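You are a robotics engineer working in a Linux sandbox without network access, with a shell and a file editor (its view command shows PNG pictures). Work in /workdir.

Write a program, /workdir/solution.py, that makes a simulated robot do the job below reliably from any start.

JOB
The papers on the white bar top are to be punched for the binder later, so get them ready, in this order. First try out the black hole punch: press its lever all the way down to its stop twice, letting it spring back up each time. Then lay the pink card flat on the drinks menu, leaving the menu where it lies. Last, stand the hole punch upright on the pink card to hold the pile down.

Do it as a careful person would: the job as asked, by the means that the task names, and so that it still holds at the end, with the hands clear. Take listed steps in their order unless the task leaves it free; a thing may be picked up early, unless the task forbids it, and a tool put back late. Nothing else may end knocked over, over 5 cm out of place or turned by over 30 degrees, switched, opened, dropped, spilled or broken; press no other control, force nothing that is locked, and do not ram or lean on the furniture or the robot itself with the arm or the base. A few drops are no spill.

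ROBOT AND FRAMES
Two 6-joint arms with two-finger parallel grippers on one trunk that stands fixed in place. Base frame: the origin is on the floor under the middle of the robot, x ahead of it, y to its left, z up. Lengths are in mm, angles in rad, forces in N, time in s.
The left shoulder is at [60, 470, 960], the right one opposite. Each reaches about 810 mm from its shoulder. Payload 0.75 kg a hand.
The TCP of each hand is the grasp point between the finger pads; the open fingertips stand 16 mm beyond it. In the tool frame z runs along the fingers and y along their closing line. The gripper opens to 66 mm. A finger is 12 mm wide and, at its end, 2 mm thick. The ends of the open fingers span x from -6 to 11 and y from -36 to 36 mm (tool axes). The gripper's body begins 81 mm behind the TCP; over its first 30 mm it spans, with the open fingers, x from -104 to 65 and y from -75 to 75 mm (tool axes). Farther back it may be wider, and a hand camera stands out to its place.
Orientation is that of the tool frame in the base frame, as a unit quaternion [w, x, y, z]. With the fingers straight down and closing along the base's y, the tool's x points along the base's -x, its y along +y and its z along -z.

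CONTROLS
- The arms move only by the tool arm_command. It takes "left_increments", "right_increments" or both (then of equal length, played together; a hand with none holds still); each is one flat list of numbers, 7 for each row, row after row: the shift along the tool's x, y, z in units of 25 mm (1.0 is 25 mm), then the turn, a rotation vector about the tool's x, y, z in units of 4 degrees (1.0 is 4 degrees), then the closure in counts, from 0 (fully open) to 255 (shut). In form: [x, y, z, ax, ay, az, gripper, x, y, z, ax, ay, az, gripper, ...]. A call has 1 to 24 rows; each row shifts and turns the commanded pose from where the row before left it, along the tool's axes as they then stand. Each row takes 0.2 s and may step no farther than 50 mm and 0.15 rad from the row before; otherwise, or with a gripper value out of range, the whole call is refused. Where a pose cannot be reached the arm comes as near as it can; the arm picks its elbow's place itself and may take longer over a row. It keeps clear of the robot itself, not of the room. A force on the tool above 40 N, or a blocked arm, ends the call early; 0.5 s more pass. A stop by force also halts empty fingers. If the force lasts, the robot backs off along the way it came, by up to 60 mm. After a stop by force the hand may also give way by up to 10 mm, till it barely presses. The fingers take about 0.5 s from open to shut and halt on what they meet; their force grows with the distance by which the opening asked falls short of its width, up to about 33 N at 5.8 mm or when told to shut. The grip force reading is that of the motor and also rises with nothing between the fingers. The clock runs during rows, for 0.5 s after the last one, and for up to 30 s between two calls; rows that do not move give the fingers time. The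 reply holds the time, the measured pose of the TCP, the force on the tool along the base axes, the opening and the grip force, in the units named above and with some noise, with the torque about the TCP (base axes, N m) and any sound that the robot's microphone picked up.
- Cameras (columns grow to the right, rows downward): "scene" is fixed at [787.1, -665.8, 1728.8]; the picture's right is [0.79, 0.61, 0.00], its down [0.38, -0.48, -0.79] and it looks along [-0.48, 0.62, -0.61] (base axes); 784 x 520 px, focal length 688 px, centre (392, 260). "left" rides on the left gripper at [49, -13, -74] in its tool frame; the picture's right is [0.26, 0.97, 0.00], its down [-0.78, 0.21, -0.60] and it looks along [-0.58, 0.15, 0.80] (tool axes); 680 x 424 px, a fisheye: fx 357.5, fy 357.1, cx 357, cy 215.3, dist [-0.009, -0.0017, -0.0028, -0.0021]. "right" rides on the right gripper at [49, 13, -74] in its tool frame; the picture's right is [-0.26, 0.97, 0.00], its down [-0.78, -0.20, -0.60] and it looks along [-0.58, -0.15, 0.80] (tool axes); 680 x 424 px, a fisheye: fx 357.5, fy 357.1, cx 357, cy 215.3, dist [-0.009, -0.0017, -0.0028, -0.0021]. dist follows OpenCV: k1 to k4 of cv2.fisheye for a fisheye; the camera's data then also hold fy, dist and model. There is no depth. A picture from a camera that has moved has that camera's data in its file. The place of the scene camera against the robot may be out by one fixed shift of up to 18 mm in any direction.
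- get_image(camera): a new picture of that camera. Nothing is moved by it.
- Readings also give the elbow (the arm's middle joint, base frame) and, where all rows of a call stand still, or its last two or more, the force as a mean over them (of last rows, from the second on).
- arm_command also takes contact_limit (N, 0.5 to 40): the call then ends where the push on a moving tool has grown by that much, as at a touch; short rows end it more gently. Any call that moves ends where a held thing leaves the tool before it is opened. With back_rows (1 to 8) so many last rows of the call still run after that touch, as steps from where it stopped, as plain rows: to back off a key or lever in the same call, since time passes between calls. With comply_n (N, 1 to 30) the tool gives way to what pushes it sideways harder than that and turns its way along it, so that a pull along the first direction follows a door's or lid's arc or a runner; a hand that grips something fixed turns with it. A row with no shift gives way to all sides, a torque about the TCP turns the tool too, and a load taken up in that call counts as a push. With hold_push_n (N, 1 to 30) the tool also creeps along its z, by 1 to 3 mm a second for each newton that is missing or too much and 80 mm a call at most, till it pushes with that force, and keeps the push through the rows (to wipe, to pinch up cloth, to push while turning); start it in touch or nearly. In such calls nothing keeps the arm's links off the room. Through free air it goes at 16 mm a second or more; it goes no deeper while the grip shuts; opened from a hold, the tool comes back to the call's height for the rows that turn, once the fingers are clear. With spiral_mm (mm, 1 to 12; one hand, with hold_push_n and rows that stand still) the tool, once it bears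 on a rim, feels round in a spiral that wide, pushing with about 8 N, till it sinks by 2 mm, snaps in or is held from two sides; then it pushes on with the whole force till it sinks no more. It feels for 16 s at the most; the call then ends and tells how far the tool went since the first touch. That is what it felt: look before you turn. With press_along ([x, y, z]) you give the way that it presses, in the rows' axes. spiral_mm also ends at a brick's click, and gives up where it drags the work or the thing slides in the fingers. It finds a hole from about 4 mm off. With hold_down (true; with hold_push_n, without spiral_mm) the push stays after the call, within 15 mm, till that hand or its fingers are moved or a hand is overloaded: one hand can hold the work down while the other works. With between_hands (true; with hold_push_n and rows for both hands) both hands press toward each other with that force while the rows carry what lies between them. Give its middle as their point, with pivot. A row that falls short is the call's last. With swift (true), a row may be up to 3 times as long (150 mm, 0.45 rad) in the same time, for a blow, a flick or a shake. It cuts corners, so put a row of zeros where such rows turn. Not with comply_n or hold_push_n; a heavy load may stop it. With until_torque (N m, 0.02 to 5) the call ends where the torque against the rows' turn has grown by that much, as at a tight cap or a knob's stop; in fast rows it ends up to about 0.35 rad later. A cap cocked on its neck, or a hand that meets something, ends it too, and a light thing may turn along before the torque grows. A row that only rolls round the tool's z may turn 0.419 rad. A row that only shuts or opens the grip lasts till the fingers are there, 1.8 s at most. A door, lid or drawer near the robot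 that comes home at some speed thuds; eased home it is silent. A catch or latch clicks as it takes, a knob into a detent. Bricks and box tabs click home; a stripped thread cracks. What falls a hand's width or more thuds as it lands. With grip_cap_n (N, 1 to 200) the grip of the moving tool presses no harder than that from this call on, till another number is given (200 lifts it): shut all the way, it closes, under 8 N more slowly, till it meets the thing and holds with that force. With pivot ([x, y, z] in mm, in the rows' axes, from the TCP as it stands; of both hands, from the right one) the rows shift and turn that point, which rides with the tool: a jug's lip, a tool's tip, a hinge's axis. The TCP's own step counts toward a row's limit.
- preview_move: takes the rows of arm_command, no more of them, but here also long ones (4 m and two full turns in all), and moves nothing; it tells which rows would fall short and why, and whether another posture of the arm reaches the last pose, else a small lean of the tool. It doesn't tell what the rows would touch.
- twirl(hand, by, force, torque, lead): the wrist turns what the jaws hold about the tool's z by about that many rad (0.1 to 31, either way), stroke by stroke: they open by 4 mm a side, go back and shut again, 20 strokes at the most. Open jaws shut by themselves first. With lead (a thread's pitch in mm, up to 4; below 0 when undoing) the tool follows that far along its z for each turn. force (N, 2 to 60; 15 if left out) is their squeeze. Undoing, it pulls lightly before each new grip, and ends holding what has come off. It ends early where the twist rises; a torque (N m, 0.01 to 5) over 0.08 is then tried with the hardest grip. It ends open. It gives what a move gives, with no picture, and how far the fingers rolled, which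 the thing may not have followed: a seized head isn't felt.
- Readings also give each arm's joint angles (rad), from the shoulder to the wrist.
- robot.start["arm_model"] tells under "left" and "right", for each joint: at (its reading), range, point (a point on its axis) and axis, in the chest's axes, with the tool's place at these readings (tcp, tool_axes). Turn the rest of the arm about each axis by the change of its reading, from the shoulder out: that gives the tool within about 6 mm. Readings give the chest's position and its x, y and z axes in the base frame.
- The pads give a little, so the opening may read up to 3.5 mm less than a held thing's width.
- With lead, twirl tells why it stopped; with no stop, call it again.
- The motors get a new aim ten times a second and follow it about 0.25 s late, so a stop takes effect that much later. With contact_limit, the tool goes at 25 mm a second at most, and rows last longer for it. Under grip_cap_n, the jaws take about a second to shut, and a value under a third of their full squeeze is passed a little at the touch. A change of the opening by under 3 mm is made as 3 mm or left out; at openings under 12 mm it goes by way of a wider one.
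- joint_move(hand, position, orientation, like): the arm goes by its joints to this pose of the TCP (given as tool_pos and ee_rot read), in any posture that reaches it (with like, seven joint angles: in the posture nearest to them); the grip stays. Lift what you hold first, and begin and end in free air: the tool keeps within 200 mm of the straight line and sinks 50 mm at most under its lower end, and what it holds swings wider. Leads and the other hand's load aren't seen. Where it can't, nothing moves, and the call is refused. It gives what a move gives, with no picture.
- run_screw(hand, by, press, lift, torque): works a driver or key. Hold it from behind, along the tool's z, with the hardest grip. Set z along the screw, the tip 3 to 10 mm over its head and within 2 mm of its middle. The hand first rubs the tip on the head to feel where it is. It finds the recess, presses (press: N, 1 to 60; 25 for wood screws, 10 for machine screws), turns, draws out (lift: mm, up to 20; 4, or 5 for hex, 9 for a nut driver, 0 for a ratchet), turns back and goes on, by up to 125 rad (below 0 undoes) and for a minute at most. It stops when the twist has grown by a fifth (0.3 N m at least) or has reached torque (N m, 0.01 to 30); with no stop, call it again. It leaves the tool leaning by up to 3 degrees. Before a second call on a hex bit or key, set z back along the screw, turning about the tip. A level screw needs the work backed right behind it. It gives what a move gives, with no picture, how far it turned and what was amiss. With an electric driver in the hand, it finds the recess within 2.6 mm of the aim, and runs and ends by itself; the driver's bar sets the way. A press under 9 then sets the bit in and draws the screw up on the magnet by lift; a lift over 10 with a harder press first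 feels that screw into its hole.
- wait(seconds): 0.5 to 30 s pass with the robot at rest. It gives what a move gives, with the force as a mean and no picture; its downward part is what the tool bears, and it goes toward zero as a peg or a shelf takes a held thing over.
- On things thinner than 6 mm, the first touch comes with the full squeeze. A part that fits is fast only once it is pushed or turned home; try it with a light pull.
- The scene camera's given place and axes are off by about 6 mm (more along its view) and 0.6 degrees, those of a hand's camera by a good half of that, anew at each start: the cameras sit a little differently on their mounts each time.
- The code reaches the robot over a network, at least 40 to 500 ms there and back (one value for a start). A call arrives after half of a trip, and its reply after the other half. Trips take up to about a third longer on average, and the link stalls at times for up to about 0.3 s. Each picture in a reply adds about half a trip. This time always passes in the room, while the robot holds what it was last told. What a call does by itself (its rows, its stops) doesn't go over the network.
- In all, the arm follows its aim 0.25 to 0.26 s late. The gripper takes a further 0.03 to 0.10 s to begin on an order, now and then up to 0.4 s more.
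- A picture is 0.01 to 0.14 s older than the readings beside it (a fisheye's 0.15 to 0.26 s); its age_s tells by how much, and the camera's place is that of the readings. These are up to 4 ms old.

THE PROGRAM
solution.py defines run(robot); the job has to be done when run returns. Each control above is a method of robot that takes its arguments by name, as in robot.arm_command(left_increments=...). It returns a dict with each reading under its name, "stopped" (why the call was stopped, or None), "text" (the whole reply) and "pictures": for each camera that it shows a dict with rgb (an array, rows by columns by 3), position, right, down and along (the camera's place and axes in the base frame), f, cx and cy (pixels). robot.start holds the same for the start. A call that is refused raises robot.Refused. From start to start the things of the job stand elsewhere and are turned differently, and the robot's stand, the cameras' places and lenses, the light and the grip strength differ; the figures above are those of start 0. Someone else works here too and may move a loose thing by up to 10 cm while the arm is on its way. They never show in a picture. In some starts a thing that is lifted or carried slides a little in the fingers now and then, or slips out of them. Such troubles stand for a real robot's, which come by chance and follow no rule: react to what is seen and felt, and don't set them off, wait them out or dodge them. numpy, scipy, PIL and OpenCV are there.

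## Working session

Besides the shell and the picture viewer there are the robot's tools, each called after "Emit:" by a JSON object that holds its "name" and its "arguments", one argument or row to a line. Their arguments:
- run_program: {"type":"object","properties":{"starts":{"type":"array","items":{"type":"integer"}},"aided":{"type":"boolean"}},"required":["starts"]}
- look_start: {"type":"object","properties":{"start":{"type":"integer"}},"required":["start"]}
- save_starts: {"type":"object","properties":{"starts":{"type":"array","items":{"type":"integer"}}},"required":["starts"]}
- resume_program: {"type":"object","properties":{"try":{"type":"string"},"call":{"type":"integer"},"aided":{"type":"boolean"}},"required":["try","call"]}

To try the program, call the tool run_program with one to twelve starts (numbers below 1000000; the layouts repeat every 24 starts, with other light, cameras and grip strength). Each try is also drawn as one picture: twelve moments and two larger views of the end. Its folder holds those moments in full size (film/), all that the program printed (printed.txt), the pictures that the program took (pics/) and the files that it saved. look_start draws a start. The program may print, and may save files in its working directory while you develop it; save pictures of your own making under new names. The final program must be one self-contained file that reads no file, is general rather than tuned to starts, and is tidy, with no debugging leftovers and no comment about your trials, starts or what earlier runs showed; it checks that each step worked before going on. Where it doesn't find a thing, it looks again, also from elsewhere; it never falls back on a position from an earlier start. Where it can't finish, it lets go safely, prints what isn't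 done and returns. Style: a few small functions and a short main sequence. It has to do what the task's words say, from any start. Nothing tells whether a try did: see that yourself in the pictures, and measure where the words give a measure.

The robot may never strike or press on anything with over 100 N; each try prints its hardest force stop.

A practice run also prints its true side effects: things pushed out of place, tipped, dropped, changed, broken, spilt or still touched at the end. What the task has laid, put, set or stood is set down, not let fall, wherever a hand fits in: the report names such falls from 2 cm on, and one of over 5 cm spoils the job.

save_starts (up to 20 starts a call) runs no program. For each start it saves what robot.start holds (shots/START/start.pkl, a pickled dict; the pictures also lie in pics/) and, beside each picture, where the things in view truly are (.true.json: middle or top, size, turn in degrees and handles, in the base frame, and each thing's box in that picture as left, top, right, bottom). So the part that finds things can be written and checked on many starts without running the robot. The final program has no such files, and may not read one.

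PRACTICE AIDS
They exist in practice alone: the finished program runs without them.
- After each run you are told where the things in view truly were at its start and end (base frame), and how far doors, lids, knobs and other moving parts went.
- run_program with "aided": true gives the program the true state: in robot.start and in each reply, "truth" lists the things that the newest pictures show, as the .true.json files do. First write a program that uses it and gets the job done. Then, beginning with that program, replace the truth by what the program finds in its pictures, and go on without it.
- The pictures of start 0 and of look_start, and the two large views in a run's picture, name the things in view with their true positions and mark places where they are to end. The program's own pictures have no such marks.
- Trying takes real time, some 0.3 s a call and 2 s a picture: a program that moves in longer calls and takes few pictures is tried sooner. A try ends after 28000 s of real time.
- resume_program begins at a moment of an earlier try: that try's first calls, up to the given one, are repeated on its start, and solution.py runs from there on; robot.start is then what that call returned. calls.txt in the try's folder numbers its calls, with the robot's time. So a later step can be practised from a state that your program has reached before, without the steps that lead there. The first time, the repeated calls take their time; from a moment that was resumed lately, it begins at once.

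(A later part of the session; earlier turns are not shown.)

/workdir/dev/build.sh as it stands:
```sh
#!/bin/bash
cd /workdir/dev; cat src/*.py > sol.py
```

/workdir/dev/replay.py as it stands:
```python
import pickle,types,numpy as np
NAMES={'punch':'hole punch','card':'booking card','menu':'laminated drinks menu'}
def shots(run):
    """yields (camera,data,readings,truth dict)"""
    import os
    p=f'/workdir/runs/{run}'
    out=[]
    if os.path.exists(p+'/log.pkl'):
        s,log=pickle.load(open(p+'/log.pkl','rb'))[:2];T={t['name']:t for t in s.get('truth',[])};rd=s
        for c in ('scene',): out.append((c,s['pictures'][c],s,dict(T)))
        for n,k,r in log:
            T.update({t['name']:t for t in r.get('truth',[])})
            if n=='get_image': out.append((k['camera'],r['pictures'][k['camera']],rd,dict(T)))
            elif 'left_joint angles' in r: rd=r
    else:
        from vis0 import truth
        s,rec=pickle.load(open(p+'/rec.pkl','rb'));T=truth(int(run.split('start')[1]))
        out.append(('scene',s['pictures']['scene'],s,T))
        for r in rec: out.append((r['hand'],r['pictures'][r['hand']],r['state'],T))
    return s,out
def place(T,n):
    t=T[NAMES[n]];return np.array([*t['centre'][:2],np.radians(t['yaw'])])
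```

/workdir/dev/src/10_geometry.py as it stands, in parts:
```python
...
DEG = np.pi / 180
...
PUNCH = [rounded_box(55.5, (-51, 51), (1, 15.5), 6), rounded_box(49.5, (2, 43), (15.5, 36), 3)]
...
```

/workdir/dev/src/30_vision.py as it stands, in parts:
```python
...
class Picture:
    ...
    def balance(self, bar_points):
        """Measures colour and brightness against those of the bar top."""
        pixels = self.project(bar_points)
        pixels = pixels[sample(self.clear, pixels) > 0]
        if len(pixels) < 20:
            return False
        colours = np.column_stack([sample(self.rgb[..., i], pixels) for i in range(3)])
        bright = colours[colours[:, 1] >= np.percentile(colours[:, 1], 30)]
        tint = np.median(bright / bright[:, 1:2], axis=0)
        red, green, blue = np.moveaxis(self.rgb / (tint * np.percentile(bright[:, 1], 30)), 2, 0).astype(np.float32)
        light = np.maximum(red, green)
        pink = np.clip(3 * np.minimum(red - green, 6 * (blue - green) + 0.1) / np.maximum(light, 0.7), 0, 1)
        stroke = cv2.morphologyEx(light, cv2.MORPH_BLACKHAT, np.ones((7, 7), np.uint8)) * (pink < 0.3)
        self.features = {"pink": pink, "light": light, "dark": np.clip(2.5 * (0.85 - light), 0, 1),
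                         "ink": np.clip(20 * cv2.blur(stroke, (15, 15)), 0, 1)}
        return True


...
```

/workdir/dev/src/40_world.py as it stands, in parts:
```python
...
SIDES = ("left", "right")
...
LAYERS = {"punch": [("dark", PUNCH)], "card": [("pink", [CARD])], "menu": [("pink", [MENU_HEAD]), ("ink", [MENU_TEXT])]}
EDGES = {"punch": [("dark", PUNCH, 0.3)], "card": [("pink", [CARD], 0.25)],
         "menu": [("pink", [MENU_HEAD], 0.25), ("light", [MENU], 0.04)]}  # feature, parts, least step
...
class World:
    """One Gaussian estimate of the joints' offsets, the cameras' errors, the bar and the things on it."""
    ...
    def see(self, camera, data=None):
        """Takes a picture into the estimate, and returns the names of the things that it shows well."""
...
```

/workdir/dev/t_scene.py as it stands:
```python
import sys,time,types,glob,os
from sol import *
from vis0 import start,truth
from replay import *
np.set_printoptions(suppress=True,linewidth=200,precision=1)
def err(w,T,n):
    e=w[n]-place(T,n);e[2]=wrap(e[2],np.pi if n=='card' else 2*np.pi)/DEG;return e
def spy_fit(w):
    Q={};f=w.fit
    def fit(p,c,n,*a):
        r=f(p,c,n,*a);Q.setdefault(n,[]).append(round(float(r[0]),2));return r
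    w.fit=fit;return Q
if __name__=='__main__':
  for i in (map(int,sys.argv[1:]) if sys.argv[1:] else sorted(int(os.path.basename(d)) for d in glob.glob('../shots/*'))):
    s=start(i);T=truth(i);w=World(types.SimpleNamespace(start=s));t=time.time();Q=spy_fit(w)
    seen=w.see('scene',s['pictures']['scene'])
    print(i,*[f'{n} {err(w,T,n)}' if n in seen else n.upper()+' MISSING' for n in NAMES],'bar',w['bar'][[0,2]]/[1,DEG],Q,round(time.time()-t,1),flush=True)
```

```bash
cd /workdir/dev; python - <<'EOF'
p='src/30_vision.py';s=open(p).read()
s=s.replace('''self.features = {"pink": pink, "light": light, "dark": np.clip(2.5 * (0.85 - light), 0, 1),
                         "ink"''','''self.features = {"pink": pink, "light": light, "shade": -np.minimum(light, 1.1),
                         "dark": np.clip(2.5 * (0.85 - light), 0, 1), "ink"''')
open(p,'w').write(s)
p='src/40_world.py';s=open(p).read()
s=s.replace('"punch": [("dark", PUNCH, 0.3)]','"punch": [("shade", PUNCH, 0.15)]')
open(p,'w').write(s)
EOF
./build.sh; export OMP_NUM_THREADS=1 OPENBLAS_NUM_THREADS=1; python t_scene.py 0 1 3 6 8 11 13 16 18 22 24 27 32 38
cat > t_hand.py <<'EOF'
from t_scene import *
for run in sys.argv[1:]:
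    s,S=shots(run);w=World(types.SimpleNamespace(start=s));Q=spy_fit(w)
    for k,(c,d,rd,T) in enumerate(S):
        w.readings=rd;Q.clear();seen=w.see(c,d)
        print(run,k,c,*[f'{n}{"*" if n in seen else " "}{err(w,T,n)}' for n in NAMES if NAMES[n] in T],'bar',w['bar'][[0,2]]/[1,DEG],round(w.level,1),Q,flush=True)
    for h in SIDES: print(h,w[h]/DEG,w[h+' camera'][:3],w[h+' camera'][3:]/DEG)
EOF
python t_hand.py 005_start8 005_start11 004_start6
```

```text
0 punch [-9.3  4.7 -1.1] card [-10.6   8.7  -0. ] menu [-9.9  6.8  0.1] bar [321.7  -0.2] {'punch': [0.98, 0.45], 'card': [1.0], 'menu': [0.98], 'bar': [0.87]} 0.7
1 punch [-9.4 -9.3 -0.2] card [-7.8 -6.3  0.7] menu [-8.4 -7.2 -0.4] bar [323.9   0. ] {'punch': [0.96, 0.47, 0.2, 0.34, 0.54], 'card': [1.0], 'menu': [0.97], 'bar': [0.96]} 0.7
3 punch [  1.1 -11.8  -0.6] card [-3.3 -6.7  0.3] menu [-1.1 -8.6  0.3] bar [329.6  -0.6] {'punch': [0.97, 0.75, 0.46, 0.46, 0.28], 'card': [1.0], 'menu': [0.94], 'bar': [0.92]} 0.7
6 punch [-16.5   0.2  -0.5] card [-19.5   4.8  -0.5] menu [-17.5   2.2  -0.4] bar [314.5  -0.5] {'punch': [0.96, 0.58, 0.49, 0.2], 'card': [1.0], 'menu': [0.96], 'bar': [0.94]} 0.7
8 punch [11.7  1.   0.5] card [10.8  1.4 -0.4] menu [11.2  1.5  0.3] bar [343.8   0.1] {'punch': [0.51, 0.64, 0.9, 0.15, 0.31], 'card': [0.99], 'menu': [0.98], 'bar': [0.82]} 0.7
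11 punch [-2.4 -0.2  0.7] card [-1.8  1.3  0.6] menu [-2.9  0.5 -0.2] bar [328.5   0.3] {'punch': [0.67, 0.9, 0.71, 0.22, 0.17], 'card': [1.0], 'menu': [1.0], 'bar': [0.94]} 0.7
13 punch [ 0.8 -4.7  0. ] card [ 7.9 -2.7 -0.2] menu [ 8.9 -2.5 -0.2] bar [340.4   0.1] {'punch': [0.74, 0.67, 0.71, 0.52, 0.28], 'card': [1.0], 'menu': [0.99], 'bar': [1.0]} 0.7
16 punch [-9.5  7.8  0.8] card [-6.9  9.9  0.2] menu [-8.7  9.2  0.3] bar [323.6   0.3] {'punch': [0.93, 0.49, 0.49, 0.3, 0.45], 'card': [0.98], 'menu': [0.97], 'bar': [0.98]} 0.7
18 punch [7.9 4.3 1.5] card [10.4  9.8 -0.3] menu [10.1  8.4  0.3] bar [386.   0.] {'punch': [0.81, 0.47, 0.23], 'card': [1.0], 'menu': [0.99]} 0.6
22 punch [7.4 1.1 1.3] card [8.4 8.1 0.2] menu [9.3 6.2 0. ] bar [341.   0.] {'punch': [0.45, 0.7], 'card': [1.0], 'menu': [0.99]} 0.5
24 punch [-4.4  3.7 -0.1] card [-2.6  7.3  0.4] menu [-3.3  6.2  0.6] bar [328.5   0.1] {'punch': [0.97, 0.76, 0.7, 0.78], 'card': [1.0], 'menu': [0.98], 'bar': [0.98]} 0.6
27 punch [-11.9   0.7   0.6] card [-9.   2.8  0.7] menu [-9.5  2.3  0.6] bar [314.   0.] {'punch': [0.49, 0.96, 0.32, 0.45, 0.29], 'card': [1.0], 'menu': [0.95]} 0.7
32 punch [-6.7 -3.3 -1.1] card [-7.8 -2.7 -0.5] menu [-7.4 -3.  -0.1] bar [324.   -0.1] {'punch': [0.97, 0.38, 0.52, 0.63, 0.75], 'card': [1.0], 'menu': [0.99], 'bar': [1.0]} 0.7
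38 punch [  6.4 -13.   -0.7] card [-2.6 -8.4 -0.2] menu [ 1.4 -9.4 -0.9] bar [334.4  -1. ] {'punch': [0.75, 0.96, 0.2, 0.71, 0.41], 'card': [0.99], 'menu': [0.98], 'bar': [0.95]} 0.8
005_start8 0 scene punch*[11.7  1.   0.5] card*[10.8  1.4 -0.4] menu*[11.2  1.5  0.3] bar [343.8   0.1] 1037.3 {'punch': [0.51, 0.64, 0.9, 0.15, 0.31], 'card': [0.99], 'menu': [0.98], 'bar': [0.82]}
005_start8 1 left punch [9.6 4.2 0.4] card [ 8.6  4.3 -0.4] menu*[9.3 4.6 0.2] bar [341.2   0.1] 1038.9 {'menu': [0.98], 'bar': [0.75]}
005_start8 2 left punch [10.8  5.1  0.5] card [11.   5.2 -0.3] menu*[11.   5.4  0.4] bar [343.1   0.3] 1037.5 {'menu': [0.99]}
005_start8 3 left punch [7.3 1.6 0.9] card [10.3  1.8  0.1] menu*[8.8 2.1 0.7] bar [341.2   0.6] 1036.1 {'menu': [0.97]}
005_start8 4 left punch [7.  2.9 0.9] card*[10.6  3.6  0.1] menu*[8.7 3.4 0.6] bar [341.1   0.7] 1034.8 {'card': [1.0], 'menu': [0.98]}
005_start8 5 left punch [6.6 2.7 0.9] card*[10.6  3.2  0.2] menu*[8.4 3.  0.5] bar [340.7   0.7] 1035.7 {'card': [0.72], 'menu': [0.98], 'bar': [0.91]}
005_start8 6 left punch [6.6 2.7 0.9] card [10.6  3.2  0.2] menu [8.4 3.  0.5] bar [340.7   0.7] 1035.7 {'punch': [0.08, 0.17, 0.26, 0.08, 0.08], 'menu': [0.6]}
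005_start8 7 left punch*[  75.4    1.1 -179.7] card [13.4  1.2 -0. ] menu*[12.1  1.   0.3] bar [344.1   0.5] 1030.8 {'punch': [0.47, 0.69, 0.19, 0.16], 'menu': [0.97]}
005_start8 8 left punch [  75.5    1.  -179.7] card [13.6  1.  -0. ] menu*[12.4  0.8  0.3] bar [344.4   0.5] 1030.8 {'punch': [0.2, 0.56, 0.16, 0.16, 0.47], 'menu': [0.95]}
005_start8 9 left punch [  75.5    1.  -179.7] card [13.6  1.  -0. ] menu [12.4  0.8  0.3] bar [344.4   0.5] 1030.8 {}
005_start8 10 left punch [  76.     0.6 -179.8] card [13.4  0.7  0. ] menu*[12.   0.5  0.4] bar [344.    0.6] 1029.4 {'punch': [0.24, 0.16, 0.23, 0.15, 0.19], 'menu': [0.7]}
005_start8 11 left punch [  76.     0.6 -179.8] card [13.4  0.7  0. ] menu [12.   0.5  0.4] bar [344.    0.6] 1029.4 {'punch': [0.53, 0.14, 0.19, 0.16], 'menu': [0.63]}
005_start8 12 left punch [  76.     0.6 -179.8] card [13.4  0.7  0. ] menu [12.   0.5  0.4] bar [344.    0.6] 1029.4 {}
005_start8 13 left punch [  76.     0.6 -179.8] card [13.4  0.7  0. ] menu [12.   0.5  0.4] bar [344.    0.6] 1029.4 {}
005_start8 14 left punch [  76.     0.6 -179.8] card [13.4  0.7  0. ] menu [12.   0.5  0.4] bar [344.    0.6] 1029.4 {'menu': [0.41]}
left [ 0.9  0.7 -0.3 -3.7 -2.1 -1.7] [1.2 0.7 1.8] [0.3 0.3 0.3]
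right [0. 0. 0. 0. 0. 0.] [0. 0. 0.] [0. 0. 0.]
005_start11 0 scene punch*[-2.4 -0.2  0.7] card*[-1.8  1.3  0.6] menu*[-2.9  0.5 -0.2] bar [328.5   0.3] 1040.2 {'punch': [0.67, 0.9, 0.71, 0.22, 0.17], 'card': [1.0], 'menu': [1.0], 'bar': [0.94]}
005_start11 1 left punch [ 3.6 -1.3  0.6] card [3.5 0.1 0.5] menu*[ 2.8 -0.8 -0.3] bar [334.3   0.2] 1041.4 {'menu': [0.98], 'bar': [0.1]}
005_start11 2 left punch [ 0.5 -1.5  0.7] card [1.3 0.  0.6] menu*[ 0.1 -0.8 -0.2] bar [331.5   0.3] 1040.4 {'menu': [1.0], 'bar': [0.6]}
005_start11 3 left punch*[ 1.8 -2.4  0.5] card [ 0.9 -0.1  0.5] menu*[ 0.5 -1.1 -0.3] bar [332.1   0.1] 1045.2 {'punch': [0.94, 0.34], 'menu': [1.0]}
005_start11 4 left punch [3.6 0.2 0.3] card*[0.2 1.7 0.3] menu*[ 1.1  1.1 -0.5] bar [332.9  -0.2] 1044.5 {'card': [0.97], 'menu': [0.99], 'bar': [0.55]}
005_start11 5 left punch [3.1 1.1 0.3] card*[0.1 3.  0.3] menu*[ 0.9  1.8 -0.6] bar [332.1  -0.1] 1045.0 {'card': [1.0], 'menu': [1.0], 'bar': [0.8]}
005_start11 6 left punch*[-17.2  -1.8   0.4] card [1.4 2.  0.3] menu [ 2.2  0.9 -0.6] bar [333.4  -0.1] 1043.3 {'punch': [0.69]}
005_start11 7 left punch*[12.4 -0.3 -0.6] card [ 5.5 -0.9  0.2] menu*[ 6.7 -2.  -0.6] bar [338.   -0.2] 1037.1 {'punch': [0.7], 'menu': [0.92]}
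005_start11 8 left punch [  12.4 -100.3    2.4] card [ 5.5 -0.9  0.2] menu [ 6.7 -2.  -0.6] bar [338.   -0.2] 1037.1 {}
005_start11 9 left punch [  12.4 -100.3    2.4] card [ 5.5 -0.9  0.2] menu [ 6.7 -2.  -0.6] bar [338.   -0.2] 1037.1 {}
005_start11 10 left punch [  12.4 -100.3    2.4] card [ 5.5 -0.9  0.2] menu [ 6.7 -2.  -0.6] bar [338.   -0.2] 1037.1 {}
005_start11 11 left punch [  12.4 -100.3    2.4] card [ 5.5 -0.9  0.2] menu [ 6.7 -2.  -0.6] bar [338.   -0.2] 1037.1 {}
005_start11 12 left punch [  12.4 -100.3    2.4] card [ 5.5 -0.9  0.2] menu [ 6.7 -2.  -0.6] bar [338.   -0.2] 1037.1 {}
005_start11 13 left punch [  12.4 -100.3    2.4] card [ 5.5 -0.9  0.2] menu [ 6.7 -2.  -0.6] bar [338.   -0.2] 1037.1 {}
005_start11 14 left punch [  12.4 -100.3    2.4] card [ 5.5 -0.9  0.2] menu [ 6.7 -2.  -0.6] bar [338.   -0.2] 1037.1 {}
left [-0.4 -0.5  0.5  1.6 -3.4  1.1] [0.2 3.1 6.7] [0.2 0.1 0. ]
right [0. 0. 0. 0. 0. 0.] [0. 0. 0.] [0. 0. 0.]
004_start6 0 scene punch*[-16.5   0.2  -0.5] card*[-19.5   4.8  -0.5] menu*[-17.5   2.2  -0.4] bar [314.5  -0.5] 1040.6 {'punch': [0.96, 0.58, 0.49, 0.2], 'card': [1.0], 'menu': [0.96], 'bar': [0.94]}
004_start6 1 right punch*[-1.6 -5.7 -0.2] card*[-2.8 -2.7 -0.3] menu*[-1.4 -4.1  0. ] bar [330.8  -0.3] 1036.6 {'punch': [0.91], 'card': [1.0], 'menu': [0.98], 'bar': [0.39]}
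004_start6 2 right punch [-0.  -1.6 -0.4] card*[-2.1  1.5 -0.4] menu*[-0.1 -0.  -0.2] bar [332.   -0.4] 1036.4 {'card': [0.88], 'menu': [0.98]}
004_start6 3 right punch*[ 1.5  1.1 -0.4] card*[-0.1  4.4 -0.4] menu*[ 1.6  2.7 -0.1] bar [333.   -0.4] 1035.2 {'punch': [0.95], 'card': [1.0], 'menu': [0.95], 'bar': [0.99]}
004_start6 4 right punch*[ 2.9  0.2 -0.4] card*[ 1.   3.3 -0.4] menu*[ 2.7  1.8 -0.1] bar [334.2  -0.4] 1035.1 {'punch': [0.97, 0.36, 0.55, 0.98, 0.36], 'card': [1.0], 'menu': [0.98], 'bar': [0.37]}
004_start6 5 right punch*[ 2.1  0.3 -0.4] card*[ 0.5  3.4 -0.4] menu*[ 2.1  1.9 -0. ] bar [333.6  -0.4] 1035.5 {'punch': [0.89], 'card': [1.0], 'menu': [0.95], 'bar': [0.97]}
004_start6 6 right punch*[ 1.8  0.4 -0.5] card*[ 0.   3.6 -0.4] menu*[ 1.7  2.  -0.1] bar [333.1  -0.4] 1035.6 {'punch': [0.98], 'card': [1.0], 'menu': [0.96], 'bar': [0.99]}
004_start6 7 right punch [ 2.1 -0.4 -0.5] card*[ 0.2  2.6 -0.4] menu*[ 2.   1.2 -0.1] bar [333.5  -0.4] 1036.4 {'punch': [0.0], 'card': [1.0], 'menu': [0.96], 'bar': [0.8]}
004_start6 8 right punch [ 2.  -0.2 -0.5] card*[ 0.1  2.9 -0.4] menu*[ 1.9  1.5 -0.1] bar [333.4  -0.4] 1036.3 {'card': [1.0], 'menu': [0.99]}
004_start6 9 right punch*[ 1.7 -0.2 -0.5] card*[-0.4  2.9 -0.4] menu*[ 1.5  1.4 -0.1] bar [332.9  -0.4] 1036.6 {'punch': [0.98, 0.17, 0.13, 0.39, 0.43], 'card': [1.0], 'menu': [0.98], 'bar': [1.0]}
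004_start6 10 right punch [ 1.7 -0.3 -0.6] card*[-0.4  2.7 -0.4] menu*[ 1.5  1.3 -0.1] bar [333.   -0.5] 1037.0 {'card': [1.0], 'menu': [0.96], 'bar': [0.9]}
004_start6 11 right punch [ 1.7 -0.4 -0.6] card*[-0.5  2.5 -0.4] menu*[ 1.4  1.1 -0.1] bar [332.9  -0.5] 1037.4 {'card': [1.0], 'menu': [0.97], 'bar': [0.47]}
004_start6 12 right punch*[ 2.  -0.4 -0.5] card*[-0.2  2.5 -0.4] menu*[ 1.6  1.2 -0.1] bar [333.2  -0.5] 1037.3 {'punch': [0.93, 0.47, 0.27, 0.38, 0.23], 'card': [1.0], 'menu': [0.99]}
004_start6 13 left punch*[ 2.  -1.4 -0.2] card [-0.2  1.9 -0.4] menu*[ 1.8  0.5 -0.1] bar [333.3  -0.5] 1037.6 {'punch': [0.76, 0.2, 0.19, 0.06, 0.1], 'menu': [0.97], 'bar': [0.38]}
004_start6 14 left punch*[ 1.1 -1.7 -0.1] card*[-0.8  1.7 -0.4] menu*[ 1.   0.3 -0.1] bar [332.4  -0.4] 1037.9 {'punch': [0.76, 0.1, 0.14, 0.17, 0.1], 'card': [1.0], 'menu': [0.98], 'bar': [0.81]}
004_start6 15 left punch*[ 0.6 -2.2 -0.1] card*[-1.1  1.2 -0.4] menu*[ 0.7 -0.2 -0.2] bar [332.1  -0.4] 1038.5 {'punch': [0.38, 0.75, 0.13, 0.16, 0.1], 'card': [1.0], 'menu': [0.97]}
004_start6 16 left punch*[ 0.8 -2.5  0. ] card [-0.9  0.8 -0.4] menu*[ 0.9 -0.6 -0.2] bar [332.4  -0.4] 1038.7 {'punch': [0.73, 0.26], 'menu': [0.97], 'bar': [0.74]}
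004_start6 17 left punch*[ 0.9 -2.6 -0. ] card [-0.9  0.6 -0.4] menu*[ 1.  -0.9 -0.2] bar [332.6  -0.4] 1038.9 {'punch': [0.82, 0.21, 0.17], 'menu': [0.95], 'bar': [1.0]}
004_start6 18 left punch*[-0.9 -2.   0.5] card [-1.6  0.8 -0.3] menu*[-0.3 -0.4 -0.1] bar [331.4  -0.3] 1039.5 {'punch': [0.79, 0.22, 0.18, 0.15, 0.43], 'menu': [0.8], 'bar': [0.75]}
004_start6 19 left punch*[-1.8 -2.7  0.4] card [-2.2  0.1 -0.2] menu*[-1.  -1.1 -0.1] bar [330.7  -0.3] 1040.4 {'punch': [0.75, 0.18, 0.21, 0.32, 0.15], 'menu': [0.94], 'bar': [0.65]}
004_start6 20 left punch [-1.7 -2.8  0.4] card [-2.3 -0.  -0.2] menu*[-1.  -1.2 -0.1] bar [330.6  -0.3] 1040.5 {'punch': [0.61, 0.14, 0.24, 0.26, 0.41], 'menu': [0.92], 'bar': [0.99]}
004_start6 21 left punch [-1.6 -2.8  0.4] card [-2.2  0.  -0.3] menu*[-0.9 -1.2 -0.1] bar [330.7  -0.3] 1040.4 {'punch': [0.58, 0.29, 0.17, 0.21, 0.21], 'menu': [0.92], 'bar': [1.0]}
004_start6 22 left punch*[-1.5 -2.8  0.4] card*[-2.1  0.1 -0.3] menu*[-0.8 -1.1 -0.2] bar [330.8  -0.3] 1040.3 {'punch': [0.8, 0.1, 0.21, 0.17, 0.16], 'card': [0.98], 'menu': [0.98], 'bar': [0.7]}
004_start6 23 left punch [-1.2 -2.9  0.4] card*[-1.9  0.1 -0.3] menu*[-0.5 -1.2 -0.2] bar [331.   -0.3] 1040.0 {'punch': [0.22, 0.54, 0.29], 'card': [0.99], 'menu': [0.95], 'bar': [0.9]}
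004_start6 24 left punch [-1.2 -2.8  0.3] card*[-1.9  0.2 -0.3] menu*[-0.5 -1.1 -0.2] bar [331.   -0.3] 1039.9 {'punch': [0.32, 0.16, 0.38, 0.13], 'card': [1.0], 'menu': [0.95], 'bar': [1.0]}
left [-0.3 -0.5  0.4  1.7 -1.1 -0.8] [ 0.  -0.8 -1. ] [-0.4 -0.2 -0.1]
right [-0.  -0.5  0.1  0.   0.2  2.1] [ 2.1  5.5 -4.7] [ 0.2 -0.1 -0. ]
```

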